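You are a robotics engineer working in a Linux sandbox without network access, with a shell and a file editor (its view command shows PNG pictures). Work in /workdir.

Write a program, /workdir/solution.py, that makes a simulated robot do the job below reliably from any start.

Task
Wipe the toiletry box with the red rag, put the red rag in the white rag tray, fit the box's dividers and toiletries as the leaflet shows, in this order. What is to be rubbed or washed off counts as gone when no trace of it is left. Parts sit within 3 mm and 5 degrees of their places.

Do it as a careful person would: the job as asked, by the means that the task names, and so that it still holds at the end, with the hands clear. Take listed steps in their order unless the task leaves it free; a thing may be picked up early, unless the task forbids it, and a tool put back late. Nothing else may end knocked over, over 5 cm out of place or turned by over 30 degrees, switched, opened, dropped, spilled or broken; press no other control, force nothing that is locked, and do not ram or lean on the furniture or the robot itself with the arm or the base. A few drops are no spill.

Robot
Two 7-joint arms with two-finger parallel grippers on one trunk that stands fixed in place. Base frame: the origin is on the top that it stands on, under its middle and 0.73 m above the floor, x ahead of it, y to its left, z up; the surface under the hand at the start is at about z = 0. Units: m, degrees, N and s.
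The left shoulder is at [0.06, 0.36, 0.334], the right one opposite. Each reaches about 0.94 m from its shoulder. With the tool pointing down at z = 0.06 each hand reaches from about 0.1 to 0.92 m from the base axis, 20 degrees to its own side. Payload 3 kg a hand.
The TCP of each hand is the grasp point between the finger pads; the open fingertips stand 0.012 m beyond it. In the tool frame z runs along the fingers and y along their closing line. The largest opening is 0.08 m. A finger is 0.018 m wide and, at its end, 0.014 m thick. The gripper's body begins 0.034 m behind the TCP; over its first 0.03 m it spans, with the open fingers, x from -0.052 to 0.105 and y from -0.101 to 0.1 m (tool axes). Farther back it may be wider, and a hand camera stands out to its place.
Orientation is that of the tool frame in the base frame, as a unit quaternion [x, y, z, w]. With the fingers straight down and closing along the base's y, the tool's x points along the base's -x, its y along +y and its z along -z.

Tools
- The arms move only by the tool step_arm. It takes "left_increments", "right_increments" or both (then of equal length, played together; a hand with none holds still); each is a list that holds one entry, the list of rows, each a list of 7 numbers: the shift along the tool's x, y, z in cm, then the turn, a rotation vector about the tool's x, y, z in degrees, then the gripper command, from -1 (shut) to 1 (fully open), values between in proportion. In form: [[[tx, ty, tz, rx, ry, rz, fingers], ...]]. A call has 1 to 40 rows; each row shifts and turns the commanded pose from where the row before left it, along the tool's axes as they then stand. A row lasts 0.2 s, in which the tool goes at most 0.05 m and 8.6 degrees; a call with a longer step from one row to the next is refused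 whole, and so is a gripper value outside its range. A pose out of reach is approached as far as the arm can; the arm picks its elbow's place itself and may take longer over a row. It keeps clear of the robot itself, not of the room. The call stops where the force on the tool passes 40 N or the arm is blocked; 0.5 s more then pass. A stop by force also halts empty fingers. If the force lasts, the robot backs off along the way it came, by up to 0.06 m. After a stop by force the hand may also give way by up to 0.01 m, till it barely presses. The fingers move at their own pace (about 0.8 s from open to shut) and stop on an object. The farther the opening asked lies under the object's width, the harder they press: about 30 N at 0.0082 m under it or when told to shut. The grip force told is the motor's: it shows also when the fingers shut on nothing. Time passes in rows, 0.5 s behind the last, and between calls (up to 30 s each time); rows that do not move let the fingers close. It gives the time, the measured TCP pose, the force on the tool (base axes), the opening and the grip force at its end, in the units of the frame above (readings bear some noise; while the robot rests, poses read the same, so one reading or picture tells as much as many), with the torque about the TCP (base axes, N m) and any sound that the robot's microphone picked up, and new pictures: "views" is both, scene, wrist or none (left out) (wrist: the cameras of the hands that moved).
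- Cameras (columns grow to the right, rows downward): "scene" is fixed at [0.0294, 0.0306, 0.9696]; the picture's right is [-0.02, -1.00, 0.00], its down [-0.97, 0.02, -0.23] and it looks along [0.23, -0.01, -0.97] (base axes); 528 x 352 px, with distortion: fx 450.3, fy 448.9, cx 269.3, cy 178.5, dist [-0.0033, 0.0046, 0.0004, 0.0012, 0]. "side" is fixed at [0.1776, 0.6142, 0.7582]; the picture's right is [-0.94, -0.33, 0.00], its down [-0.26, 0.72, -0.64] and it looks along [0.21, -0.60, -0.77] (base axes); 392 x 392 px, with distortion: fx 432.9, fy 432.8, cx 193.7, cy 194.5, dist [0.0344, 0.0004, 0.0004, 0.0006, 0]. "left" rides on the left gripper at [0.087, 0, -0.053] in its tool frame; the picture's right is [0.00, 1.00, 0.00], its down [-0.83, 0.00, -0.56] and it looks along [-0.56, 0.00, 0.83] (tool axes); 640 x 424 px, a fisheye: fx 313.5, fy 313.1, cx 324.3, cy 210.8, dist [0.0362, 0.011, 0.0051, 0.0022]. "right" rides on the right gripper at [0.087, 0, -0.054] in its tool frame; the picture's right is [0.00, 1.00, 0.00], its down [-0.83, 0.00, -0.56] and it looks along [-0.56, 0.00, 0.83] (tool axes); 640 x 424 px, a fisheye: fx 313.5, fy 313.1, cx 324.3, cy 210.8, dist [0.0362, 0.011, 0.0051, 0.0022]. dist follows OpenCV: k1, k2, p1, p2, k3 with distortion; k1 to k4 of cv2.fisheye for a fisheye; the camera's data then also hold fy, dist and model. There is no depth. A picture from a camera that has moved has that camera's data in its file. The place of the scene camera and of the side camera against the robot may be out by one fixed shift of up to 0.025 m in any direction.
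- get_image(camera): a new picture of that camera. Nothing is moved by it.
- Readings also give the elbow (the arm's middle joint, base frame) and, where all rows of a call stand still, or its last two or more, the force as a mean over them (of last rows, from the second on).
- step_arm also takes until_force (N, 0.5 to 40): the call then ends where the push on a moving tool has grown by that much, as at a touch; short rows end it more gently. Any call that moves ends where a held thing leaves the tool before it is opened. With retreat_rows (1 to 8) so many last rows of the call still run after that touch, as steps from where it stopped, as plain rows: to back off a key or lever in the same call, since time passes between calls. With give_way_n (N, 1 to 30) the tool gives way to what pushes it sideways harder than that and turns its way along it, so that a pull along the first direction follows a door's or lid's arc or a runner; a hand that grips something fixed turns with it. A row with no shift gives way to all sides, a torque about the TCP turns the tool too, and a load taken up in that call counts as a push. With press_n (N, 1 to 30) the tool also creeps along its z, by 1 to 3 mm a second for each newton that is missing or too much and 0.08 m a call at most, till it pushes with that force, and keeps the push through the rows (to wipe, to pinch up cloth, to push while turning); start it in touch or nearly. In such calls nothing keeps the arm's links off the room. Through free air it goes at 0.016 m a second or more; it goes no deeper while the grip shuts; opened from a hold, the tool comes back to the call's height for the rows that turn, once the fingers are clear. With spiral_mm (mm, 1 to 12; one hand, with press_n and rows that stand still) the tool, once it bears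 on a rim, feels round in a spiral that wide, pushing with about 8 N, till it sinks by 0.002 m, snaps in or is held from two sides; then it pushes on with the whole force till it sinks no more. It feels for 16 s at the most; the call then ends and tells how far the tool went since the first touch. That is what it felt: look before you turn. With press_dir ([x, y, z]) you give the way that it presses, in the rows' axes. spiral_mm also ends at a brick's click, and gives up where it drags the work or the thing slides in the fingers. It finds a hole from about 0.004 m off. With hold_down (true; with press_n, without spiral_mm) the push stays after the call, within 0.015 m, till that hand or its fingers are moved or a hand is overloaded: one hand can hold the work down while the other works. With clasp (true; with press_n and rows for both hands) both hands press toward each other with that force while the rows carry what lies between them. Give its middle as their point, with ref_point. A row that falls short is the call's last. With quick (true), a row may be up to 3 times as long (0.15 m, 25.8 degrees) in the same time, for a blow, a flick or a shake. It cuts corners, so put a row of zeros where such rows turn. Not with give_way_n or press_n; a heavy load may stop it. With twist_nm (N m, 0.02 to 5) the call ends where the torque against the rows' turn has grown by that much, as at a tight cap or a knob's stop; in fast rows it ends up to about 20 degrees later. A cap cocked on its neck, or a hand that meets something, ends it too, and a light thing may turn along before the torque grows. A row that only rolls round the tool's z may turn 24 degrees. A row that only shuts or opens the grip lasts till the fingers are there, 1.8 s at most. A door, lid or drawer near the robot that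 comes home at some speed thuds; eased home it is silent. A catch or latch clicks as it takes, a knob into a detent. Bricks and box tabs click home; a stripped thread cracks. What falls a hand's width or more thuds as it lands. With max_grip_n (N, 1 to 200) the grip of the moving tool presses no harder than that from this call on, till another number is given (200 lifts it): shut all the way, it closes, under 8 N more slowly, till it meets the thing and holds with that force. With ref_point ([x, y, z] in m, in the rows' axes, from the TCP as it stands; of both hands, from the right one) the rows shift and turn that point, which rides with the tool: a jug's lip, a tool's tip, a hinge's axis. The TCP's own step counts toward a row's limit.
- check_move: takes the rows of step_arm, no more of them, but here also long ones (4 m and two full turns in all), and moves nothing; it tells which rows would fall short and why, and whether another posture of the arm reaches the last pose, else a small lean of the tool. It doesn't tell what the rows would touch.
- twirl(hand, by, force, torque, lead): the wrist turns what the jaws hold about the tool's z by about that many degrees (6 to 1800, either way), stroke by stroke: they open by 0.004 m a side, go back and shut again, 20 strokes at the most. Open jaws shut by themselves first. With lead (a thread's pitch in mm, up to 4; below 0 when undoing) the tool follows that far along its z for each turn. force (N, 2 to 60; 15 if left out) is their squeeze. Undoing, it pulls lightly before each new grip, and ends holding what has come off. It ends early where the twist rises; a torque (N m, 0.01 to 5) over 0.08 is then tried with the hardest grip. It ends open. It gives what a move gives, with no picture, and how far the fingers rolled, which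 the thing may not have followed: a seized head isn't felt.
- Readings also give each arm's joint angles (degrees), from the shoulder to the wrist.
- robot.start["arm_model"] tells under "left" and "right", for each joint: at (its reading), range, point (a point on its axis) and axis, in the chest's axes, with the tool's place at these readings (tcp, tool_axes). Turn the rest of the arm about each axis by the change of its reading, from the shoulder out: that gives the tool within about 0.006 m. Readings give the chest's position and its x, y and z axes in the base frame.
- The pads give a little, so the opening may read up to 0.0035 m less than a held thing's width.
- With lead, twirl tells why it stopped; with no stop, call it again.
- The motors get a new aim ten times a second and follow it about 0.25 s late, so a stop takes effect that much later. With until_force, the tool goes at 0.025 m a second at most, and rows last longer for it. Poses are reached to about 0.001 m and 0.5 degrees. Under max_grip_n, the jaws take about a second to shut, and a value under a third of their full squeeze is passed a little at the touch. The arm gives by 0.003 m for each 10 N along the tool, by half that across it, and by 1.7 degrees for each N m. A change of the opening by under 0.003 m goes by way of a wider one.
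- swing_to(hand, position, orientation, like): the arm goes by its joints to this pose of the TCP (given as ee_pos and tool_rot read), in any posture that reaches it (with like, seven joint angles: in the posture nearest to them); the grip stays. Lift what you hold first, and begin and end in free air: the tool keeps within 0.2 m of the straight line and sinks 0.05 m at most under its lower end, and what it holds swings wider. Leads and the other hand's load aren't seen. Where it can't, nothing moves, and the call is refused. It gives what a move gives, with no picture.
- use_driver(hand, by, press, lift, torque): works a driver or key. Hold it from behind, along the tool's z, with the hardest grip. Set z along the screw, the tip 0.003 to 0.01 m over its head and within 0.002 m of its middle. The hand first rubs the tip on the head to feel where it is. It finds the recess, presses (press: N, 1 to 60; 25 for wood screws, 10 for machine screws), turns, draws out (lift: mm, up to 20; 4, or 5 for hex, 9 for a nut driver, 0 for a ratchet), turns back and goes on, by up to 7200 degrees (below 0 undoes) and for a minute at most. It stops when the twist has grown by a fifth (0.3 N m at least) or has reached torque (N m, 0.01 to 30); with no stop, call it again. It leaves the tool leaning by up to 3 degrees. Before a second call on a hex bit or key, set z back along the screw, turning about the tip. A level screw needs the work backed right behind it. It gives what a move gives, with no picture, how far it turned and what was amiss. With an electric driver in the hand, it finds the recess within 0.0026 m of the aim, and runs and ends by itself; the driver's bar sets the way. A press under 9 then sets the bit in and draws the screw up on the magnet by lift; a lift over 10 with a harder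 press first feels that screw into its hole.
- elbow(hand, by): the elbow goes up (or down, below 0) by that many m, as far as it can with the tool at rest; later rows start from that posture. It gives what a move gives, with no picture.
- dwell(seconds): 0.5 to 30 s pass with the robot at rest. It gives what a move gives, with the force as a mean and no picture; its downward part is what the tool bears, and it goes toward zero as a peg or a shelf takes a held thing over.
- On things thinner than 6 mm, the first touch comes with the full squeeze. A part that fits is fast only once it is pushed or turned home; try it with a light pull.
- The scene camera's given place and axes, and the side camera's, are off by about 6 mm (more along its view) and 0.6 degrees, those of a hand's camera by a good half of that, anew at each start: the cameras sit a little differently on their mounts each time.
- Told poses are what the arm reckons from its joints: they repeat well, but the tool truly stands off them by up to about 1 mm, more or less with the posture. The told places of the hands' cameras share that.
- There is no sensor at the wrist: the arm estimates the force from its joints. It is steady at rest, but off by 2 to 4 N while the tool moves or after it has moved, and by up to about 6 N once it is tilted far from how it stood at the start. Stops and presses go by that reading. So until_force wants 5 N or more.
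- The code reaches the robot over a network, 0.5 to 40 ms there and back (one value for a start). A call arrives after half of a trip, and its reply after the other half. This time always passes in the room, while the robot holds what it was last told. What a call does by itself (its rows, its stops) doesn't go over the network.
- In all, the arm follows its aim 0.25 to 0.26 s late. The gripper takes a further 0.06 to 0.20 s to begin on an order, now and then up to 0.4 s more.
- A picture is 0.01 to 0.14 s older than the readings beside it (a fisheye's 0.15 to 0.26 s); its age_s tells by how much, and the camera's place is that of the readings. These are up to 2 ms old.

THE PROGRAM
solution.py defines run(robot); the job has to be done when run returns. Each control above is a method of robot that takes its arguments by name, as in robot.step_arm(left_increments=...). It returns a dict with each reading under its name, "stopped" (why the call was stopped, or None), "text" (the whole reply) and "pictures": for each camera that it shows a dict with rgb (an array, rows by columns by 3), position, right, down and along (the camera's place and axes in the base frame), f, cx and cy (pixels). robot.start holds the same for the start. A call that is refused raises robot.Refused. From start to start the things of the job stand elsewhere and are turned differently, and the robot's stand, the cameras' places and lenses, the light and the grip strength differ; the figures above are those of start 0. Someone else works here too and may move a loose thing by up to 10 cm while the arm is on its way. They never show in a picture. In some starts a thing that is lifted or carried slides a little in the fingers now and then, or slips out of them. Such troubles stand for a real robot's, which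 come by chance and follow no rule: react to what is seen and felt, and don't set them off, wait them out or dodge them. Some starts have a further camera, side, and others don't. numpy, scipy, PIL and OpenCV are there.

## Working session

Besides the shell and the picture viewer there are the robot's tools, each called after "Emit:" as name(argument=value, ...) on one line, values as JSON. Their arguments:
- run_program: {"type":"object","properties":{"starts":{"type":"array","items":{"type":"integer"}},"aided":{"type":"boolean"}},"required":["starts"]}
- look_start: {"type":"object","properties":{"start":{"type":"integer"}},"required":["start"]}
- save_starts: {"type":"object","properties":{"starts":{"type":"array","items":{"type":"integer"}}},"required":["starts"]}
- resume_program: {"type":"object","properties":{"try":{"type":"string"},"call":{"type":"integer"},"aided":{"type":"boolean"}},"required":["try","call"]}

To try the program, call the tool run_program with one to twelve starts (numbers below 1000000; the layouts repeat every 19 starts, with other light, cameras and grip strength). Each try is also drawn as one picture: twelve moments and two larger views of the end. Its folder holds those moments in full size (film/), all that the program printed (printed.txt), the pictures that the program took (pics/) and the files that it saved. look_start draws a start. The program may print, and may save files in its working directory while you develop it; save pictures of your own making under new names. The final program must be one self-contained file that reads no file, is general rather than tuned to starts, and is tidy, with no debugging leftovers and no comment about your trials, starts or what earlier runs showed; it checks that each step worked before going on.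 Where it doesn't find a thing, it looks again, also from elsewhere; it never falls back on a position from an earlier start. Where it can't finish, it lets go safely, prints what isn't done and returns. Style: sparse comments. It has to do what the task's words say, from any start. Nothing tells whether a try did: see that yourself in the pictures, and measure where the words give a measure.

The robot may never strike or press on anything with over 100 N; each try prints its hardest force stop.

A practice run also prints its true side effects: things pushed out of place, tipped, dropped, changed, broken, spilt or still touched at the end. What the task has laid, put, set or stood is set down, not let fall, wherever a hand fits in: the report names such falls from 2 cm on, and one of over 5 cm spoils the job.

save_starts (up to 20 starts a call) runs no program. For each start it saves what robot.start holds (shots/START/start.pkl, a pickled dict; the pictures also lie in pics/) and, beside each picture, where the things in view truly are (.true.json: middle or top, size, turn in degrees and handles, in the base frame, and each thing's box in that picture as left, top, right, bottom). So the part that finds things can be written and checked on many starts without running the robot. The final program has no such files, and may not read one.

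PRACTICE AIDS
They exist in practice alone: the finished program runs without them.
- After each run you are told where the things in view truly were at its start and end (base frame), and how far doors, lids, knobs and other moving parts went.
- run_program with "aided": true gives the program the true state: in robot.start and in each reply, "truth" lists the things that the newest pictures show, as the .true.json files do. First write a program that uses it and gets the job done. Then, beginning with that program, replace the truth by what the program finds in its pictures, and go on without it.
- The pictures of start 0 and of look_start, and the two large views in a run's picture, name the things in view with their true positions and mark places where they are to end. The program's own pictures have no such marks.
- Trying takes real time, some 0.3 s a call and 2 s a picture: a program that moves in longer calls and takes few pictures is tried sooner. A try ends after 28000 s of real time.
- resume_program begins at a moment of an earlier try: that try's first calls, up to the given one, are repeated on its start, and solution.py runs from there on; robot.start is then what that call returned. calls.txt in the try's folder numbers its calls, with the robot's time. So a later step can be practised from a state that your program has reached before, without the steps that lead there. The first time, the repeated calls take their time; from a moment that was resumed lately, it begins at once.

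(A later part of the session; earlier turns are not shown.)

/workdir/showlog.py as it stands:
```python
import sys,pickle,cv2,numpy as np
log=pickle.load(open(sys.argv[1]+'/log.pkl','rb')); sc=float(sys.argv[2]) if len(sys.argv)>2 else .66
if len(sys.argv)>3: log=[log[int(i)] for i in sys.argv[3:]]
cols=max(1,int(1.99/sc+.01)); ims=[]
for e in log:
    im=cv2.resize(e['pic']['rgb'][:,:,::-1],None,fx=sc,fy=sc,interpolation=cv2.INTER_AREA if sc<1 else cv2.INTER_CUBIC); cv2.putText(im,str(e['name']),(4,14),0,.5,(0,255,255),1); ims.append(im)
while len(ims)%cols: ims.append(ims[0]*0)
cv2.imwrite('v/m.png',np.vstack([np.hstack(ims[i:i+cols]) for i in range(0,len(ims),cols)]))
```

Emit:
run_program(starts=[110,111,113,114,115,116,117,118,119,120,121,122])

```text
start 110: the program ran to its end; ended at 655 s after 362 calls; force stops 0; side effects: none; picture: runs/038_start110/film.png
truly, at the start (base frame, m): red rag middle [0.305, 0.262, 0.016], its own corners [[0.237, 0.318, 0.001], [0.245, 0.27, 0.001], [0.367, 0.179, 0.001], [0.366, 0.333, 0.001]], 43% lying open; toiletry box middle [0.27, 0.03, 0.04], turned -92.0 degrees; white rag tray top [0.445, 0.243, 0.004], turned -91.0 degrees; short divider middle [0.278, -0.149, 0.03], turned 4.0 degrees; short divider middle [0.281, -0.188, 0.03], turned 4.0 degrees; long divider middle [0.284, -0.228, 0.03], turned 4.0 degrees; toner bottle middle [0.424, -0.172, 0.069], turned 43.0 degrees; lotion bottle middle [0.497, -0.207, 0.055], turned -178.0 degrees; balm pot middle [0.344, -0.302, 0.034], turned -126.0 degrees; light switch rocker middle [0.734, 0.35, 0.463], turned to 7.0 degrees (shut -7.0, open 7.0); toiletry leaflet middle [0.631, 0.079, 0.133], turned -90.0 degrees; ring peg middle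 [0.435, -0.37, 0.028], turned -90.0 degrees; white rag tray middle [0.445, 0.243, 0.013], turned -91.0 degrees; ring peg middle [0.435, -0.41, 0.028], turned -90.0 degrees; ring peg middle [0.435, -0.45, 0.028], turned -90.0 degrees; cubby leaflet middle [0.619, -0.58, 0.133], turned -90.0 degrees
truly, at the end (base frame, m): red rag middle [0.447, 0.25, 0.019], its own corners [[0.487, 0.208, 0.005], [0.439, 0.305, 0.009], [0.402, 0.204, 0.006], [0.477, 0.192, 0.005]], 33% lying open; toiletry box middle [0.275, 0.026, 0.04], turned -93.0 degrees; white rag tray top [0.445, 0.243, 0.004], turned -91.0 degrees; short divider middle [0.277, 0.06, 0.028], turned -3.0 degrees; short divider middle [0.273, -0.009, 0.028], turned 177.0 degrees; long divider middle [0.275, 0.026, 0.028], turned -93.0 degrees; toner bottle middle [0.311, 0.095, 0.075], turned -3.0 degrees; lotion bottle middle [0.305, -0.045, 0.061], turned 165.0 degrees; balm pot middle [0.242, 0.028, 0.04], turned 171.0 degrees; low wall middle [0.29, -0.58, 0.049], turned 0.0 degrees; low wall middle [0.29, -0.54, 0.049], turned 0.0 degrees; upper divider middle [0.29, -0.46, 0.068], turned 0.0 degrees; low wall middle [0.29, -0.5, 0.049], turned 0.0 degrees; tall side middle [0.29, -0.42, 0.081], turned 0.0 degrees; drawer knob middle [0.435, -0.563, 0.028], turned 90.0 degrees; drawer knob middle [0.435, -0.61, 0.028], turned 90.0 degrees
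truly, parts that move: light switch rocker turns from -7 (shut) to 7 (open) degrees: 7 at the start, 7 to 7 on the way, 7 at the end
Trying again: the second short divider is not home
Trying again: the long divider is not home
clock 650, 63 pictures

start 111: the program ran to its end; ended at 722 s after 387 calls; force stops 1, the hardest at 40 N; side effects: none; picture: runs/038_start111/film.png
truly, at the start (base frame, m): red rag middle [0.305, 0.262, 0.017], its own corners [[0.24, 0.318, 0.001], [0.245, 0.27, 0.001], [0.364, 0.178, 0.001], [0.358, 0.334, 0.016]], 43% lying open; toiletry box middle [0.258, 0.046, 0.04], turned -96.0 degrees; white rag tray top [0.435, 0.265, 0.004], turned -90.0 degrees; short divider middle [0.35, -0.141, 0.03], turned -24.0 degrees; short divider middle [0.334, -0.177, 0.03], turned -24.0 degrees; long divider middle [0.317, -0.213, 0.03], turned -24.0 degrees; toner bottle middle [0.414, -0.041, 0.069], turned -22.0 degrees; lotion bottle middle [0.463, -0.291, 0.055], turned 54.0 degrees; balm pot middle [0.334, -0.314, 0.034], turned -97.0 degrees; toiletry leaflet middle [0.629, 0.03, 0.133], turned -90.0 degrees; white rag tray middle [0.435, 0.265, 0.013], turned -90.0 degrees; divider holder middle [0.334, -0.177, 0.01], turned -24.0 degrees; ring peg middle [0.435, -0.37, 0.028], turned -90.0 degrees; ring peg middle [0.435, -0.41, 0.028], turned -90.0 degrees; ring peg middle [0.435, -0.45, 0.028], turned -90.0 degrees; tall side middle [0.29, -0.38, 0.081], turned 0.0 degrees
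truly, at the end (base frame, m): red rag middle [0.437, 0.274, 0.02], its own corners [[0.49, 0.261, 0.008], [0.414, 0.327, 0.005], [0.402, 0.238, 0.005], [0.459, 0.244, 0.007]], 22% lying open; toiletry box middle [0.26, 0.043, 0.04], turned -97.0 degrees; white rag tray top [0.435, 0.265, 0.004], turned -90.0 degrees; short divider middle [0.264, 0.078, 0.028], turned -7.0 degrees; short divider middle [0.256, 0.009, 0.028], turned 173.0 degrees; long divider middle [0.26, 0.043, 0.028], turned 83.0 degrees; toner bottle middle [0.301, 0.11, 0.075], turned 173.0 degrees; lotion bottle middle [0.286, -0.029, 0.061], turned 47.0 degrees; balm pot middle [0.227, 0.047, 0.04], turned 165.0 degrees; low wall middle [0.29, -0.58, 0.049], turned 0.0 degrees; low wall middle [0.29, -0.54, 0.049], turned 0.0 degrees; upper divider middle [0.29, -0.46, 0.068], turned 0.0 degrees; low wall middle [0.29, -0.5, 0.049], turned 0.0 degrees; tall side middle [0.29, -0.42, 0.081], turned 0.0 degrees; drawer knob middle [0.435, -0.563, 0.028], turned 90.0 degrees; drawer knob middle [0.435, -0.61, 0.028], turned 90.0 degrees
Trying again: the toner bottle slipped out
clock 715, 65 pictures

start 113: the program ran to its end; ended at 559 s after 299 calls; force stops 0; side effects: none; picture: runs/038_start113/film.png
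truly, at the start (base frame, m): red rag middle [0.305, 0.361, 0.017], its own corners [[0.24, 0.418, 0.001], [0.245, 0.37, 0.001], [0.367, 0.28, 0.001], [0.36, 0.43, 0.009]], 42% lying open; toiletry box middle [0.329, 0.133, 0.04], turned -8.0 degrees; white rag tray top [0.441, 0.355, 0.004], turned -88.0 degrees; short divider middle [0.263, -0.024, 0.03], turned -11.0 degrees; short divider middle [0.255, -0.063, 0.03], turned -11.0 degrees; long divider middle [0.248, -0.102, 0.03], turned -11.0 degrees; toner bottle middle [0.413, -0.02, 0.069], turned -114.0 degrees; lotion bottle middle [0.366, -0.19, 0.055], turned 169.0 degrees; balm pot middle [0.165, -0.196, 0.034], turned 119.0 degrees; white rag tray middle [0.441, 0.355, 0.013], turned -88.0 degrees; toiletry leaflet middle [0.629, 0.127, 0.133], turned -91.0 degrees; ring peg middle [0.435, -0.27, 0.028], turned -90.0 degrees; ring peg middle [0.435, -0.31, 0.028], turned -90.0 degrees; tall side middle [0.29, -0.28, 0.081], turned 0.0 degrees; address label middle [0.28, 0.8, 0.075], turned -90.0 degrees; divider holder middle [0.255, -0.063, 0.01], turned -11.0 degrees
truly, at the end (base frame, m): red rag middle [0.434, 0.338, 0.019], its own corners [[0.385, 0.336, 0.005], [0.464, 0.277, 0.009], [0.436, 0.411, 0.005], [0.406, 0.37, 0.008]], 29% lying open; toiletry box middle [0.328, 0.133, 0.04], turned -7.0 degrees; white rag tray top [0.441, 0.355, 0.004], turned -88.0 degrees; short divider middle [0.363, 0.129, 0.028], turned -97.0 degrees; short divider middle [0.294, 0.137, 0.028], turned -97.0 degrees; long divider middle [0.328, 0.133, 0.028], turned -7.0 degrees; toner bottle middle [0.263, 0.174, 0.075], turned 83.0 degrees; lotion bottle middle [0.402, 0.157, 0.061], turned -138.0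 degrees; balm pot middle [0.325, 0.1, 0.04], turned -97.0 degrees; low wall middle [0.29, -0.48, 0.049], turned 0.0 degrees; low wall middle [0.29, -0.44, 0.049], turned 0.0 degrees; drawer knob middle [0.435, -0.51, 0.028], turned 90.0 degrees; drawer knob middle [0.435, -0.463, 0.028], turned 90.0 degrees; low wall middle [0.29, -0.4, 0.049], turned 0.0 degrees; cubby base middle [0.382, -0.68, 0.009], turned -90.0 degrees; upper divider middle [0.29, -0.36, 0.068], turned 0.0 degrees
clock 555, 49 pictures

start 114: the program ran to its end; ended at 618 s after 356 calls; force stops 0; side effects: none; picture: runs/038_start114/film.png
truly, at the start (base frame, m): red rag middle [0.255, 0.262, 0.016], its own corners [[0.189, 0.319, 0.001], [0.195, 0.27, 0.001], [0.317, 0.18, 0.001], [0.317, 0.321, 0.003]], 42% lying open; toiletry box middle [0.232, 0.005, 0.04], turned 8.0 degrees; white rag tray top [0.39, 0.295, 0.004], turned -91.0 degrees; short divider middle [0.285, -0.129, 0.03], turned -7.0 degrees; short divider middle [0.281, -0.169, 0.03], turned -7.0 degrees; long divider middle [0.276, -0.208, 0.03], turned -7.0 degrees; toner bottle middle [0.319, -0.285, 0.069], turned 85.0 degrees; lotion bottle middle [0.407, -0.053, 0.055], turned 87.0 degrees; balm pot middle [0.185, -0.281, 0.034], turned -88.0 degrees; toiletry leaflet middle [0.577, 0.017, 0.133], turned -90.0 degrees; white rag tray middle [0.39, 0.295, 0.013], turned -91.0 degrees; ring peg middle [0.385, -0.37, 0.028], turned -90.0 degrees; cubby leaflet middle [0.569, -0.58, 0.133], turned -90.0 degrees; ring peg middle [0.385, -0.41, 0.028], turned -90.0 degrees; ring peg middle [0.385, -0.45, 0.028], turned -90.0 degrees; wedge key middle [0.386, -0.486, 0.024], turned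 0.0 degrees
truly, at the end (base frame, m): red rag middle [0.388, 0.31, 0.018], its own corners [[0.439, 0.304, 0.011], [0.357, 0.36, 0.009], [0.388, 0.254, 0.007], [0.445, 0.294, 0.005]], 28% lying open; toiletry box middle [0.24, 0.005, 0.04], turned 8.0 degrees; white rag tray top [0.39, 0.295, 0.004], turned -91.0 degrees; short divider middle [0.205, 0.0, 0.028], turned -82.0 degrees; short divider middle [0.274, 0.01, 0.028], turned 98.0 degrees; long divider middle [0.239, 0.005, 0.028], turned -172.0 degrees; toner bottle middle [0.166, 0.029, 0.075], turned 99.0 degrees; lotion bottle middle [0.305, 0.048, 0.061], turned 6.0 degrees; balm pot middle [0.245, -0.027, 0.04], turned -125.0 degrees; low wall middle [0.24, -0.58, 0.049], turned 0.0 degrees; low wall middle [0.24, -0.54, 0.049], turned 0.0 degrees; upper divider middle [0.24, -0.46, 0.068], turned 0.0 degrees; drawer knob middle [0.385, -0.563, 0.028], turned 90.0 degrees; drawer knob middle [0.385, -0.61, 0.028], turned 90.0 degrees; low wall middle [0.24, -0.5, 0.049], turned 0.0 degrees; tall side middle [0.24, -0.42, 0.081], turned 0.0 degrees
Trying again: the long divider slid in the fingers
Trying again: stopped in row 24 (left hand): the arm was blocked (arm near the other arm); the commanded pose is now the measured one
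clock 614, 55 pictures

start 115: the program ran to its end; ended at 559 s after 304 calls; force stops 0; side effects: none; picture: runs/038_start115/film.png
truly, at the start (base frame, m): red rag middle [0.255, 0.312, 0.017], its own corners [[0.19, 0.368, 0.001], [0.195, 0.32, 0.001], [0.314, 0.228, 0.001], [0.308, 0.384, 0.016]], 43% lying open; toiletry box middle [0.203, 0.1, 0.04], turned 11.0 degrees; white rag tray top [0.385, 0.315, 0.004], turned -90.0 degrees; short divider middle [0.197, -0.045, 0.03], turned -9.0 degrees; short divider middle [0.191, -0.084, 0.03], turned -9.0 degrees; long divider middle [0.185, -0.124, 0.03], turned -9.0 degrees; toner bottle middle [0.357, -0.242, 0.069], turned -148.0 degrees; lotion bottle middle [0.43, -0.174, 0.055], turned -163.0 degrees; balm pot middle [0.061, -0.218, 0.034], turned 136.0 degrees; toiletry leaflet middle [0.571, 0.152, 0.133], turned -90.0 degrees; white rag tray middle [0.385, 0.315, 0.013], turned -90.0 degrees; ring peg middle [0.385, -0.32, 0.028], turned -90.0 degrees; ring peg middle [0.385, -0.36, 0.028], turned -90.0 degrees; ring peg middle [0.385, -0.4, 0.028], turned -90.0 degrees; cubby leaflet middle [0.569, -0.53, 0.133], turned -90.0 degrees
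truly, at the end (base frame, m): red rag middle [0.383, 0.309, 0.025], its own corners [[0.353, 0.285, 0.006], [0.383, 0.279, 0.005], [0.368, 0.351, 0.027], [0.337, 0.33, 0.007]], 25% lying open; toiletry box middle [0.201, 0.1, 0.04], turned 11.0 degrees; white rag tray top [0.385, 0.315, 0.004], turned -90.0 degrees; short divider middle [0.235, 0.106, 0.028], turned -79.0 degrees; short divider middle [0.168, 0.093, 0.028], turned -79.0 degrees; long divider middle [0.201, 0.1, 0.028], turned 11.0 degrees; toner bottle middle [0.126, 0.117, 0.075], turned 101.0 degrees; lotion bottle middle [0.263, 0.146, 0.061], turned -76.0 degrees; balm pot middle [0.208, 0.067, 0.04], turned 133.0 degrees; low wall middle [0.24, -0.53, 0.049], turned 0.0 degrees; drawer knob middle [0.385, -0.56, 0.028], turned 90.0 degrees; drawer knob middle [0.385, -0.513, 0.028], turned 90.0 degrees; low wall middle [0.24, -0.49, 0.049], turned 0.0 degrees; low wall middle [0.24, -0.45, 0.049], turned 0.0 degrees; upper divider middle [0.24, -0.41, 0.068], turned 0.0 degrees; wedge key middle [0.386, -0.472, 0.024], turned 0.0 degrees
Trying again: the rag is not wholly in its tray
clock 555, 51 pictures

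start 116: the program ran to its end; ended at 567 s after 323 calls; force stops 0; side effects: none; picture: runs/038_start116/film.png
truly, at the start (base frame, m): red rag middle [0.306, 0.262, 0.017], its own corners [[0.24, 0.317, 0.001], [0.245, 0.27, 0.001], [0.367, 0.178, 0.001], [0.36, 0.331, 0.01]], 42% lying open; toiletry box middle [0.248, 0.027, 0.04], turned -167.0 degrees; white rag tray top [0.438, 0.26, 0.004], turned -90.0 degrees; short divider middle [0.329, -0.151, 0.03], turned -10.0 degrees; short divider middle [0.322, -0.19, 0.03], turned -10.0 degrees; long divider middle [0.315, -0.229, 0.03], turned -10.0 degrees; toner bottle middle [0.471, -0.172, 0.069], turned 147.0 degrees; lotion bottle middle [0.539, -0.285, 0.055], turned -116.0 degrees; balm pot middle [0.33, -0.317, 0.034], turned -3.0 degrees; ring peg middle [0.435, -0.37, 0.028], turned -90.0 degrees; toiletry leaflet middle [0.629, 0.03, 0.133], turned -90.0 degrees; ring peg middle [0.435, -0.41, 0.028], turned -90.0 degrees; white rag tray middle [0.438, 0.26, 0.013], turned -90.0 degrees; divider holder middle [0.322, -0.19, 0.01], turned -10.0 degrees; ring peg middle [0.435, -0.45, 0.028], turned -90.0 degrees; tall side middle [0.29, -0.38, 0.081], turned 0.0 degrees
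truly, at the end (base frame, m): red rag middle [0.433, 0.242, 0.022], its own corners [[0.381, 0.263, 0.005], [0.476, 0.226, 0.005], [0.449, 0.308, 0.009], [0.391, 0.268, 0.005]], 30% lying open; toiletry box middle [0.247, 0.025, 0.04], turned -166.0 degrees; white rag tray top [0.438, 0.26, 0.004], turned -90.0 degrees; short divider middle [0.214, 0.016, 0.028], turned 104.0 degrees; short divider middle [0.281, 0.033, 0.028], turned 104.0 degrees; long divider middle [0.247, 0.025, 0.028], turned 14.0 degrees; toner bottle middle [0.325, 0.009, 0.075], turned -166.0 degrees; lotion bottle middle [0.186, -0.024, 0.061], turned 63.0 degrees; balm pot middle [0.24, 0.058, 0.04], turned -79.0 degrees; low wall middle [0.29, -0.58, 0.049], turned 0.0 degrees; low wall middle [0.29, -0.54, 0.049], turned 0.0 degrees; upper divider middle [0.29, -0.46, 0.068], turned 0.0 degrees; low wall middle [0.29, -0.5, 0.049], turned 0.0 degrees; tall side middle [0.29, -0.42, 0.081], turned 0.0 degrees; drawer knob middle [0.435, -0.563, 0.028], turned 90.0 degrees; drawer knob middle [0.435, -0.61, 0.028], turned 90.0 degrees
clock 562, 52 pictures

start 117: the program ran to its end; ended at 574 s after 372 calls; force stops 0; side effects: none; picture: runs/038_start117/film.png
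truly, at the start (base frame, m): red rag middle [0.306, 0.262, 0.016], its own corners [[0.239, 0.319, 0.001], [0.245, 0.27, 0.001], [0.367, 0.179, 0.001], [0.367, 0.321, 0.003]], 42% lying open; toiletry box middle [0.268, 0.056, 0.04], turned -92.0 degrees; white rag tray top [0.441, 0.317, 0.004], turned -87.0 degrees; short divider middle [0.356, -0.178, 0.03], turned 1.0 degrees; short divider middle [0.356, -0.218, 0.03], turned 1.0 degrees; long divider middle [0.357, -0.258, 0.03], turned 1.0 degrees; toner bottle middle [0.374, -0.097, 0.069], turned 11.0 degrees; lotion bottle middle [0.214, -0.315, 0.055], turned -128.0 degrees; balm pot middle [0.251, -0.111, 0.034], turned 14.0 degrees; white rag tray middle [0.441, 0.317, 0.013], turned -87.0 degrees; toiletry leaflet middle [0.629, 0.03, 0.133], turned -90.0 degrees; divider holder middle [0.356, -0.218, 0.01], turned 1.0 degrees; ring peg middle [0.435, -0.37, 0.028], turned -90.0 degrees; ring peg middle [0.435, -0.41, 0.028], turned -90.0 degrees; tall side middle [0.29, -0.38, 0.081], turned 0.0 degrees; ring peg middle [0.435, -0.45, 0.028], turned -90.0 degrees
truly, at the end (base frame, m): red rag middle [0.431, 0.311, 0.02], its own corners [[0.397, 0.338, 0.005], [0.436, 0.278, 0.007], [0.448, 0.361, 0.005], [0.437, 0.363, 0.005]], 28% lying open; toiletry box middle [0.269, 0.056, 0.04], turned -91.0 degrees; white rag tray top [0.441, 0.317, 0.004], turned -87.0 degrees; short divider middle [0.27, 0.091, 0.028], turned -2.0 degrees; short divider middle [0.268, 0.022, 0.028], turned -1.0 degrees; long divider middle [0.269, 0.056, 0.028], turned 88.0 degrees; toner bottle middle [0.304, 0.125, 0.075], turned -1.0 degrees; lotion bottle middle [0.3, -0.015, 0.061], turned -130.0 degrees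; balm pot middle [0.235, 0.057, 0.04], turned 13.0 degrees; low wall middle [0.29, -0.58, 0.049], turned 0.0 degrees; low wall middle [0.29, -0.54, 0.049], turned 0.0 degrees; upper divider middle [0.29, -0.46, 0.068], turned 0.0 degrees; low wall middle [0.29, -0.5, 0.049], turned 0.0 degrees; tall side middle [0.29, -0.42, 0.081], turned 0.0 degrees; drawer knob middle [0.435, -0.563, 0.028], turned 90.0 degrees; drawer knob middle [0.435, -0.61, 0.028], turned 90.0 degrees
Trying again: no way to carry the lotion bottle with this hold
clock 570, 53 pictures

start 118: the program ran to its end; ended at 548 s after 302 calls; force stops 0; side effects: none; picture: runs/038_start118/film.png
truly, at the start (base frame, m): red rag middle [0.306, 0.362, 0.016], its own corners [[0.238, 0.418, 0.001], [0.245, 0.37, 0.001], [0.366, 0.278, 0.001], [0.37, 0.42, 0.002]], 42% lying open; toiletry box middle [0.205, 0.142, 0.04], turned -21.0 degrees; white rag tray top [0.44, 0.357, 0.004], turned -92.0 degrees; short divider middle [0.234, -0.012, 0.03], turned 4.0 degrees; short divider middle [0.237, -0.052, 0.03], turned 4.0 degrees; long divider middle [0.24, -0.092, 0.03], turned 4.0 degrees; toner bottle middle [0.187, -0.229, 0.069], turned 48.0 degrees; lotion bottle middle [0.396, -0.194, 0.055], turned 121.0 degrees; balm pot middle [0.419, 0.057, 0.034], turned -70.0 degrees; toiletry leaflet middle [0.629, 0.131, 0.133], turned -90.0 degrees; white rag tray middle [0.44, 0.357, 0.013], turned -92.0 degrees; address label middle [0.28, 0.8, 0.075], turned -90.0 degrees; label feeder middle [0.306, 0.8, 0.038], turned -90.0 degrees
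truly, at the end (base frame, m): red rag middle [0.443, 0.376, 0.025], its own corners [[0.487, 0.388, 0.011], [0.428, 0.387, 0.005], [0.422, 0.322, 0.008], [0.49, 0.348, 0.006]], 28% lying open; toiletry box middle [0.204, 0.144, 0.04], turned -21.0 degrees; white rag tray top [0.44, 0.357, 0.004], turned -92.0 degrees; short divider middle [0.237, 0.131, 0.028], turned 69.0 degrees; short divider middle [0.172, 0.156, 0.028], turned 69.0 degrees; long divider middle [0.205, 0.144, 0.028], turned -21.0 degrees; toner bottle middle [0.151, 0.2, 0.075], turned -21.0 degrees; lotion bottle middle [0.282, 0.148, 0.061], turned 115.0 degrees; balm pot middle [0.192, 0.113, 0.04], turned -77.0 degrees; low wall middle [0.29, -0.48, 0.049], turned 0.0 degrees; low wall middle [0.29, -0.44, 0.049], turned 0.0 degrees; drawer knob middle [0.435, -0.51, 0.028], turned 90.0 degrees; drawer knob middle [0.435, -0.463, 0.028], turned 90.0 degrees; low wall middle [0.29, -0.4, 0.049], turned 0.0 degrees; cubby base middle [0.382, -0.68, 0.009], turned -90.0 degrees; upper divider middle [0.29, -0.36, 0.068], turned 0.0 degrees
clock 543, 50 pictures

start 119: the program ran to its end; ended at 500 s after 278 calls; force stops 0; side effects: none; picture: runs/038_start119/film.png
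truly, at the start (base frame, m): red rag middle [0.305, 0.362, 0.017], its own corners [[0.24, 0.418, 0.001], [0.245, 0.37, 0.001], [0.364, 0.278, 0.001], [0.357, 0.434, 0.016]], 43% lying open; toiletry box middle [0.366, 0.135, 0.04], turned 21.0 degrees; white rag tray top [0.435, 0.365, 0.004], turned -90.0 degrees; short divider middle [0.358, -0.051, 0.03], turned -1.0 degrees; short divider middle [0.357, -0.091, 0.03], turned -1.0 degrees; long divider middle [0.356, -0.131, 0.03], turned -1.0 degrees; toner bottle middle [0.48, -0.026, 0.069], turned -172.0 degrees; lotion bottle middle [0.474, -0.203, 0.055], turned 100.0 degrees; balm pot middle [0.263, -0.19, 0.034], turned -92.0 degrees; toiletry leaflet middle [0.629, 0.13, 0.133], turned -90.0 degrees; ring peg middle [0.435, -0.27, 0.028], turned -90.0 degrees; divider holder middle [0.357, -0.091, 0.01], turned -1.0 degrees; white rag tray middle [0.435, 0.365, 0.013], turned -90.0 degrees; ring peg middle [0.435, -0.31, 0.028], turned -90.0 degrees; ring peg middle [0.435, -0.35, 0.028], turned -90.0 degrees; tall side middle [0.29, -0.28, 0.081], turned 0.0 degrees
truly, at the end (base frame, m): red rag middle [0.437, 0.347, 0.018], its own corners [[0.387, 0.367, 0.005], [0.473, 0.317, 0.005], [0.468, 0.399, 0.005], [0.418, 0.396, 0.005]], 36% lying open; toiletry box middle [0.365, 0.136, 0.04], turned 21.0 degrees; white rag tray top [0.435, 0.365, 0.004], turned -90.0 degrees; short divider middle [0.397, 0.149, 0.028], turned -69.0 degrees; short divider middle [0.333, 0.124, 0.028], turned -69.0 degrees; long divider middle [0.365, 0.136, 0.028], turned 21.0 degrees; toner bottle middle [0.288, 0.141, 0.075], turned -69.0 degrees; lotion bottle middle [0.418, 0.193, 0.061], turned 121.0 degrees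; balm pot middle [0.377, 0.105, 0.04], turned -116.0 degrees; low wall middle [0.29, -0.48, 0.049], turned 0.0 degrees; low wall middle [0.29, -0.44, 0.049], turned 0.0 degrees; drawer knob middle [0.435, -0.51, 0.028], turned 90.0 degrees; drawer knob middle [0.435, -0.463, 0.028], turned 90.0 degrees; low wall middle [0.29, -0.4, 0.049], turned 0.0 degrees; cubby base middle [0.382, -0.68, 0.009], turned -90.0 degrees; upper divider middle [0.29, -0.36, 0.068], turned 0.0 degrees
clock 496, 48 pictures

start 120: the program ran to its end; ended at 520 s after 282 calls; force stops 0; side effects: none; picture: runs/038_start120/film.png
truly, at the start (base frame, m): red rag middle [0.306, 0.364, 0.014], its own corners [[0.223, 0.403, 0.001], [0.245, 0.37, 0.001], [0.368, 0.279, 0.001], [0.385, 0.438, 0.001]], 47% lying open; toiletry box middle [0.224, 0.108, 0.04], turned 174.0 degrees; white rag tray top [0.468, 0.399, 0.004], turned -109.0 degrees; short divider middle [0.288, -0.021, 0.03], turned -4.0 degrees; short divider middle [0.285, -0.061, 0.03], turned -4.0 degrees; long divider middle [0.282, -0.101, 0.03], turned -4.0 degrees; toner bottle middle [0.181, -0.29, 0.069], turned 129.0 degrees; lotion bottle middle [0.41, 0.125, 0.055], turned 65.0 degrees; balm pot middle [0.233, -0.183, 0.034], turned 54.0 degrees; toiletry leaflet middle [0.57, 0.036, 0.133], turned -95.0 degrees; white rag tray middle [0.468, 0.399, 0.013], turned -109.0 degrees; ring peg middle [0.435, -0.27, 0.028], turned -90.0 degrees; divider holder middle [0.285, -0.061, 0.01], turned -4.0 degrees; ring peg middle [0.435, -0.31, 0.028], turned -90.0 degrees
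truly, at the end (base frame, m): red rag middle [0.456, 0.392, 0.02], its own corners [[0.465, 0.365, 0.016], [0.43, 0.371, 0.005], [0.475, 0.439, 0.006], [0.495, 0.466, 0.005]], 25% lying open; toiletry box middle [0.223, 0.107, 0.04], turned 174.0 degrees; white rag tray top [0.468, 0.399, 0.004], turned -109.0 degrees; short divider middle [0.189, 0.111, 0.028], turned 84.0 degrees; short divider middle [0.258, 0.103, 0.028], turned 84.0 degrees; long divider middle [0.223, 0.107, 0.028], turned -6.0 degrees; toner bottle middle [0.289, 0.066, 0.075], turned 85.0 degrees; lotion bottle middle [0.15, 0.083, 0.061], turned 148.0 degrees; balm pot middle [0.227, 0.14, 0.04], turned 48.0 degrees; low wall middle [0.29, -0.48, 0.049], turned 0.0 degrees; low wall middle [0.29, -0.44, 0.049], turned 0.0 degrees; drawer knob middle [0.435, -0.51, 0.028], turned 90.0 degrees; drawer knob middle [0.435, -0.463, 0.028], turned 90.0 degrees; low wall middle [0.29, -0.4, 0.049], turned 0.0 degrees; cubby base middle [0.382, -0.68, 0.009], turned -90.0 degrees; upper divider middle [0.29, -0.36, 0.068], turned 0.0 degrees
clock 516, 48 pictures

start 121: the program ran to its end; ended at 657 s after 419 calls; force stops 0; side effects: none; picture: runs/038_start121/film.png
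truly, at the start (base frame, m): red rag middle [0.305, 0.262, 0.016], its own corners [[0.238, 0.319, 0.001], [0.245, 0.27, 0.001], [0.369, 0.182, 0.001], [0.37, 0.32, 0.001]], 43% lying open; toiletry box middle [0.239, 0.001, 0.04], turned -179.0 degrees; white rag tray top [0.442, 0.251, 0.004], turned -91.0 degrees; short divider middle [0.249, -0.13, 0.03], turned 5.0 degrees; short divider middle [0.252, -0.169, 0.03], turned 5.0 degrees; long divider middle [0.255, -0.209, 0.03], turned 5.0 degrees; toner bottle middle [0.272, -0.288, 0.069], turned 159.0 degrees; lotion bottle middle [0.418, -0.214, 0.055], turned 14.0 degrees; balm pot middle [0.437, -0.104, 0.034], turned 68.0 degrees; white rag tray middle [0.442, 0.251, 0.013], turned -91.0 degrees; ring peg middle [0.435, -0.37, 0.028], turned -90.0 degrees; toiletry leaflet middle [0.629, 0.03, 0.133], turned -90.0 degrees; ring peg middle [0.435, -0.41, 0.028], turned -90.0 degrees; ring peg middle [0.435, -0.45, 0.028], turned -90.0 degrees; cubby leaflet middle [0.619, -0.58, 0.133], turned -90.0 degrees; wedge key middle [0.436, -0.486, 0.024], turned 0.0 degrees
truly, at the end (base frame, m): red rag middle [0.444, 0.24, 0.019], its own corners [[0.393, 0.249, 0.007], [0.494, 0.219, 0.005], [0.42, 0.292, 0.005], [0.411, 0.264, 0.005]], 27% lying open; toiletry box middle [0.242, -0.003, 0.04], turned -179.0 degrees; white rag tray top [0.442, 0.251, 0.004], turned -91.0 degrees; short divider middle [0.277, -0.003, 0.028], turned -89.0 degrees; short divider middle [0.208, -0.003, 0.028], turned 91.0 degrees; long divider middle [0.242, -0.003, 0.028], turned 1.0 degrees; toner bottle middle [0.315, -0.035, 0.075], turned 1.0 degrees; lotion bottle middle [0.172, -0.037, 0.061], turned -90.0 degrees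; balm pot middle [0.242, 0.03, 0.04], turned 68.0 degrees; low wall middle [0.29, -0.58, 0.049], turned 0.0 degrees; low wall middle [0.29, -0.54, 0.049], turned 0.0 degrees; upper divider middle [0.29, -0.46, 0.068], turned 0.0 degrees; low wall middle [0.29, -0.5, 0.049], turned 0.0 degrees; tall side middle [0.29, -0.42, 0.081], turned 0.0 degrees; drawer knob middle [0.435, -0.563, 0.028], turned 90.0 degrees; drawer knob middle [0.435, -0.61, 0.028], turned 90.0 degrees
Trying again: the toner bottle slipped out
clock 653, 61 pictures

start 122: the program ran to its end; ended at 611 s after 328 calls; force stops 0; side effects: none; picture: runs/038_start122/film.png
truly, at the start (base frame, m): red rag middle [0.305, 0.262, 0.017], its own corners [[0.24, 0.318, 0.001], [0.245, 0.27, 0.001], [0.364, 0.178, 0.001], [0.358, 0.334, 0.016]], 43% lying open; toiletry box middle [0.308, -0.008, 0.04], turned 180.0 degrees; white rag tray top [0.435, 0.265, 0.004], turned -90.0 degrees; short divider middle [0.346, -0.138, 0.03], turned 10.0 degrees; short divider middle [0.352, -0.177, 0.03], turned 10.0 degrees; long divider middle [0.359, -0.217, 0.03], turned 10.0 degrees; toner bottle middle [0.153, -0.164, 0.069], turned 39.0 degrees; lotion bottle middle [0.162, -0.245, 0.055], turned -120.0 degrees; balm pot middle [0.272, -0.311, 0.034], turned -77.0 degrees; ring peg middle [0.435, -0.37, 0.028], turned -90.0 degrees; ring peg middle [0.435, -0.41, 0.028], turned -90.0 degrees; toiletry leaflet middle [0.626, 0.003, 0.133], turned -89.0 degrees; ring peg middle [0.435, -0.45, 0.028], turned -90.0 degrees; divider holder middle [0.352, -0.177, 0.01], turned 10.0 degrees; tall side middle [0.29, -0.38, 0.081], turned 0.0 degrees; tall side middle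 [0.29, -0.42, 0.081], turned 0.0 degrees
truly, at the end (base frame, m): red rag middle [0.432, 0.257, 0.021], its own corners [[0.417, 0.263, 0.005], [0.455, 0.209, 0.005], [0.424, 0.321, 0.005], [0.387, 0.296, 0.012]], 27% lying open; toiletry box middle [0.307, -0.01, 0.04], turned 180.0 degrees; white rag tray top [0.435, 0.265, 0.004], turned -90.0 degrees; short divider middle [0.341, -0.011, 0.028], turned 90.0 degrees; short divider middle [0.272, -0.01, 0.028], turned -90.0 degrees; long divider middle [0.307, -0.01, 0.028], turned 0.0 degrees; toner bottle middle [0.378, -0.044, 0.075], turned -90.0 degrees; lotion bottle middle [0.237, -0.043, 0.061], turned 101.0 degrees; balm pot middle [0.307, 0.023, 0.04], turned -75.0 degrees; low wall middle [0.29, -0.58, 0.049], turned 0.0 degrees; low wall middle [0.29, -0.54, 0.049], turned 0.0 degrees; upper divider middle [0.29, -0.46, 0.068], turned 0.0 degrees; low wall middle [0.29, -0.5, 0.049], turned 0.0 degrees; tall side middle [0.29, -0.42, 0.081], turned 0.0 degrees; drawer knob middle [0.435, -0.563, 0.028], turned 90.0 degrees; drawer knob middle [0.435, -0.61, 0.028], turned 90.0 degrees
Trying again: the second short divider slid in the fingers
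clock 606, 54 pictures
```

```bash
cd /workdir; grep -B7 -A4 'passed its limit' runs/038_start111/trace.txt | grep -v '^   check' | cut -c1-200; echo; grep -B8 -A8 'PRINT.*blocked' runs/038_start114/trace.txt | cut -c1-200; echo; grep -B16 -A6 'PRINT.*no way to carry' runs/038_start117/trace.txt | cut -c1-330
```

```text
t517 snap 48 look_at<look_around right [550.1 -74.7 262.3] [43. 10.  0.] w79.4 
t520 snap 49 look_at<look_around right [454.9 -29.7 237.1] [43. 34.  0.] w79.4 
t521 snap 50 look_at<look_around right [375.3 -39.9 236.8] [43. 34.  0.] w79.4 
     look_around toner bottle ->  
     park  ->  right [-18.  -26.6 -16.3 138.1  -9.   82.8  -4.6]
t541   play left 2 {'until_force': 8} [444.2  30.1  55. ] F [ 1.  -0.9  0. ] w0.0 
t543   play left 8 {'until_force': 5} [444.9  29.2  47.3] F [1.  0.6 0.1] w0.0 stopped in row 7 (left hand): the force on the tool changed by as much as was asked; the c
t544   play left 10 {'until_force': 14, 'press_n': 5} [447.   11.   47.5] F [ 1.9 -0.3  1.3] w0.0 stopped in row 7 (left hand): the force on the tool passed its limit at 40 N (the readings
t552 snap 51 look_at<view left [435.6  24.1 207.8] [-41.8  34.    0. ] w80.0 
t554 snap 52 look_at<view left [472.2 -90.6 206.5] [-41.8  34.    0. ] w80.0 
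t558 snap 53 look_at<view left [514.8 -13.5 207.6] [-101.8   34.     0. ] w80.0 
     confirm toiletry box   -> True -

   check left [  0.22  -0.3    0.21 -30.    34.     0.  ] [   0.19   -0.28    0.06 -105.    -10.      0.  ] left hand would fall short: row 5, 13, 14, 15 (row 5: the arm would meet the other arm; shor
   check left [  0.22  -0.3    0.21 -30.    34.     0.  ] [   0.19   -0.28    0.06 -105.    -10.      0.  ] left hand would fall short: row 5, 13, 14, 15 (row 5: the arm would meet the other arm; shor
   check left [  0.22  -0.3    0.21 -30.    34.     0.  ] [   0.19   -0.28    0.06 -105.    -10.      0.  ] left hand would fall short: row 5, 14, 15 (row 5: the arm would meet the other arm; short by
   check left [  0.22  -0.3    0.21 -30.    34.     0.  ] [   0.19   -0.28    0.06 -105.    -20.      0.  ] left hand would fall short: row 10, 11 (row 10: the arm would meet the other arm; short by 0
   check left [  0.22  -0.3    0.21 -30.    34.     0.  ] [   0.19   -0.28    0.06 -105.    -20.      0.  ] left hand would fall short: row 10, 11 (row 10: the arm would meet the other arm; short by 0
   check left [  0.22  -0.3    0.21 -30.    34.     0.  ] [   0.19   -0.28    0.06 -105.    -20.      0.  ] left hand would fall short: row 10, 11 (row 10: the arm would meet the other arm; short by 0
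   check left [  0.22  -0.3    0.21 -30.    34.     0.  ] [   0.19   -0.28    0.06 -105.    -20.      0.  ] left hand would fall short: row 12, 13 (row 12: the arm would meet the other arm; short by 0
t466   play left 25 {} [ 185.  -212.6  110.8] F [-1.1 -1.7  0.9] w64.1 stopped in row 24 (left hand): the arm was blocked (arm near the other arm); the commanded
PRINT Trying again: stopped in row 24 (left hand): the arm was blocked (arm near the other arm); the commanded pose is now the measured one
===== balm pot
     park  ->  left [-22.9 -28.    0.6 140.3  -2.7  82.1 -11.6]
     park  ->  right [-10.5 -28.2 -22.7 138.2 -11.7  83.4  -1.8]
     park  ->  left [-22.9 -26.8   0.9 139.2  -2.9  82.6 -11. ]
t494 snap 38 look_at<view left [ 221.  -301.5  206. ] [-30.  34.   0.] w79.9 
     confirm balm pot   -> True -
     locate balm pot   -> True -
t500 snap 39 pick<fit left [ 184.  -281.2   98.7] [-105.  -20.    0.] w64.1 

   check left [  0.21  -0.31   0.1  -30.    10.    -0.  ] [  0.3   -0.02   0.08 -31.59   9.71   0.68] left hand would fall short: row 1, 2 (row 1: the arm would meet the robot's body; short by 0.051 m and 0.0 degrees; another posture of the arm reaches the last pose)
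   check left [  0.21  -0.31   0.1  -30.    10.    -0.  ] [  0.3   -0.02   0.08 -31.59   9.71   0.68] left hand would fall short: row 1, 2 (row 1: the arm would meet the robot's body; short by 0.051 m and 0.0 degrees; another posture of the arm reaches the last pose)
   check left [  0.21  -0.31   0.1  -30.    10.    -0.  ] [  0.3   -0.02   0.08 -31.59   9.71   0.68] left hand would fall short: row 1, 2 (row 1: the arm would meet the robot's body; short by 0.051 m and 0.0 degrees; another posture of the arm reaches the last pose)
   check left [  0.21  -0.31   0.1  -30.    10.    -0.  ] [  0.3   -0.02   0.08 -31.59   9.71   0.68] left hand would fall short: row 1, 2 (row 1: the arm would meet the robot's body; short by 0.051 m and 0.0 degrees; another posture of the arm reaches the last pose)
   check left [  0.21  -0.31   0.1  -30.    10.    -0.  ] [   0.3    -0.02    0.08 -196.59    9.71    0.68] left hand would fall short: row 1, 2, 3, 4, 5, 6, 7, 8, 9, 10, 11, 12 (row 1: the arm would meet the robot's body; short by 0.051 m and 0.0 degrees; another posture of the arm reaches the last pose)
   check left [  0.21  -0.31   0.1  -30.    10.    -0.  ] [   0.3    -0.02    0.08 -196.59    9.71    0.68] left hand would fall short: row 1, 2 (row 1: the arm would meet the robot's body; short by 0.051 m and 0.0 degrees; another posture of the arm reaches the last pose)
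   check left [  0.21  -0.31   0.1  -30.    10.    -0.  ] [   0.3    -0.02    0.08 -196.59    9.71    0.68] left hand would fall short: row 1, 2 (row 1: the arm would meet the robot's body; short by 0.051 m and 0.0 degrees; another posture of the arm reaches the last pose)
   check left [  0.21  -0.31   0.1  -30.    10.    -0.  ] [   0.3    -0.02    0.08 -196.59    9.71    0.68] left hand would fall short: row 1, 2 (row 1: the arm would meet the robot's body; short by 0.051 m and 0.0 degrees; another posture of the arm reaches the last pose)
   check left [  0.21  -0.31   0.1  -30.    10.    -0.  ] [   0.3    -0.02    0.08 -196.59    9.71    0.68] left hand would fall short: row 1, 2 (row 1: the arm would meet the robot's body; short by 0.051 m and 0.0 degrees; another posture of the arm reaches the last pose)
   check left [  0.21  -0.31   0.1  -30.    10.    -0.  ] [   0.3    -0.02    0.08 -196.59    9.71    0.68] left hand would fall short: row 1, 2 (row 1: the arm would meet the robot's body; short by 0.051 m and 0.0 degrees; another posture of the arm reaches the last pose)
   check left [  0.21  -0.31   0.1  -30.    10.    -0.  ] [   0.3    -0.02    0.08 -196.59    9.71    0.68] left hand would fall short: row 1, 2 (row 1: the arm would meet the robot's body; short by 0.051 m and 0.0 degrees; another posture of the arm reaches the last pose)
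   check left [  0.21  -0.31   0.1  -30.    10.    -0.  ] [   0.3    -0.02    0.08 -196.59    9.71    0.68] left hand would fall short: row 1, 2 (row 1: the arm would meet the robot's body; short by 0.051 m and 0.0 degrees; another posture of the arm reaches the last pose)
   check left [  0.21  -0.31   0.1  -30.    10.    -0.  ] [   0.3    -0.02    0.08 -196.59    9.71    0.68] left hand would fall short: row 1, 2 (row 1: the arm would meet the robot's body; short by 0.051 m and 0.0 degrees; another posture of the arm reaches the last pose)
t486   play left 2 {'until_force': 8} [ 241.  -120.7   83.2] F [ 0.9  0.3 -0.2] w36.8 
t489   play left 6 {'until_force': 6} [ 241.  -120.6   79.7] F [ 0.3 -1.  -0.4] w36.8 stopped in row 4 (left hand): the force on the tool changed by as much as was asked; the c
     put_away  ->  
PRINT Trying again: no way to carry the lotion bottle with this hold
===== lotion bottle
     park  ->  left [-29.6 -26.5   6.8 139.1  -0.5  82.  -13.9]
     park  ->  right [-17.8 -27.1 -16.5 138.3  -9.3  83.   -4.2]
     park  ->  left [-29.5 -26.9   6.8 139.4  -0.5  82.2 -14. ]
t508 snap 41 look_at<view left [ 283.7 -119.7  206. ] [-0. 34.  0.] w80.0 
     confirm lotion bottle   -> True -
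```

```bash
cd /workdir && awk '/toner bottle slipped/{f=1} f' runs/038_start111/trace.txt | grep -v '^   check' | grep -v 'confirm\|locate ' | cut -c1-150 | head -50; python showlog.py runs/038_start111 0.8 49 50 51 53
```

```text
PRINT Trying again: the toner bottle slipped out
t504 snap 45 look_at<view right [393.2 -50.  207. ] [43. 34.  0.] w79.4 
t506 snap 46 look_at<view right [503.2 -15.2 207.5] [58. 34.  0.] w79.4 
t508 snap 47 look_at<view right [428.4  67.3 207.3] [43. 34.  0.] w79.4 
     locate_fallen toner bottle   -> True - at [451.  45.  19.]
     examine toner bottle  -> True 
t517 snap 48 look_at<look_around right [550.1 -74.7 262.3] [43. 10.  0.] w79.4 
t520 snap 49 look_at<look_around right [454.9 -29.7 237.1] [43. 34.  0.] w79.4 
t521 snap 50 look_at<look_around right [375.3 -39.9 236.8] [43. 34.  0.] w79.4 
     look_around toner bottle ->  
     park  ->  right [-18.  -26.6 -16.3 138.1  -9.   82.8  -4.6]
t541   play left 2 {'until_force': 8} [444.2  30.1  55. ] F [ 1.  -0.9  0. ] w0.0 
t543   play left 8 {'until_force': 5} [444.9  29.2  47.3] F [1.  0.6 0.1] w0.0 stopped in row 7 (left hand): the force on the tool changed by as much 
t544   play left 10 {'until_force': 14, 'press_n': 5} [447.   11.   47.5] F [ 1.9 -0.3  1.3] w0.0 stopped in row 7 (left hand): the force on the tool 
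t552 snap 51 look_at<view left [435.6  24.1 207.8] [-41.8  34.    0. ] w80.0 
t554 snap 52 look_at<view left [472.2 -90.6 206.5] [-41.8  34.    0. ] w80.0 
t558 snap 53 look_at<view left [514.8 -13.5 207.6] [-101.8   34.     0. ] w80.0 
     locate_fallen toner bottle   -> True - at [453.  34.  18.]
     examine toner bottle  -> True 
     nudge toner bottle     -> True 
t580   play left 2 {'until_force': 8} [445.8  18.7  53.4] F [ 3.1 -2.3  1. ] w0.0 
t582   play left 8 {'until_force': 5} [446.4  18.8  47.3] F [ 2.2 -0.5  1.7] w0.0 stopped in row 6 (left hand): the force on the tool changed by as mu
t584   play left 10 {'until_force': 14, 'press_n': 5} [452.4 -20.8  47.4] F [0.7 1.6 4.5] w0.0 
     park  ->  left [-11.1 -27.   -9.7 139.3  -6.5  82.4  -7.6]
t595 snap 54 look_at<view right [437.4 -23.7 206.7] [41.7 34.   0. ] w79.4 
t598 snap 55 look_at<view right [516.3  13.8 206.8] [101.7  34.    0. ] w79.4 
t601 snap 56 look_at<view right [466.6  98.4 207.8] [56.7 34.   0. ] w79.4 
     locate_fallen toner bottle   -> True - at [459.  -4.  18.]
     examine toner bottle  -> True 
     nudge toner bottle     -> True 
     park  ->  right [-18.1 -26.5 -16.5 138.6  -8.7  82.1  -4.7]
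t618 snap 57 look_at<view left [443.8 -44.3 205.9] [-110.5   34.     0. ] w80.0 
     grasp toner bottle left [450. -28.  18.] [-110.   20.    2.] grip [ 0.  0. 44.] [  0. 110.   0.] w 0.035
t623   play left 1 {'until_force': 12} [449.2 -27.9  18.5] F [ 0.9 -1.6  0.1] w52.8 
     width 34.8 F [ 1.6 -1.  -0.1]
t644   play right 3 {'until_force': 12} [461.4 -66.9 274.9] F [ 2.8  0.4 -2.4] w55.5 
     park  ->  left [ -6.2 -28.3 -13.9 139.6  -8.4  83.   -5.2]
     take_over   -> True 
t660   play right 2 {'until_force': 8} [460.2  20.1 111.1] F [ 0.2 -0.3 -2.3] w34.6 
t664   play right 6 {'until_force': 6} [460.7  20.  105. ] F [-1.4 -0.3 -0.1] w34.6 stopped in row 6 (right hand): the force on the tool changed by as
     put_away  ->  
===== toner bottle
     park  ->  right [-35.4 -26.   -1.1 138.3  -3.4  82.1 -10.1]
t682 snap 58 look_at<view right [415.5  23.  207.9] [180.4  34.    0. ] w79.6 
t684 snap 59 pick<fit right [455.7  21.5 167.9] [180.6  44.    0. ] w52.6 
     grasp toner bottle right [455.  21.  88.] [181.  44.   0.] grip [ 6.  0. 88.] [ 0. 44.  0.] w 0.035
t687   play right 1 {'until_force': 12} [454.8  21.7  87.5] F [ 1.3 -0.8 -3.6] w52.6 
     width 34.8 F [ 2.  -1.6 -3.2]
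t696 snap 60 sight<bring right [296.3 110.3 244.7] [173.3  44.5   0. ] w34.8 HELD toner bottle -
t699   play right 2 {'until_force': 10} [296.4 112.5 179.5] F [ 1.2 -1.4 -4.2] w34.8 
```

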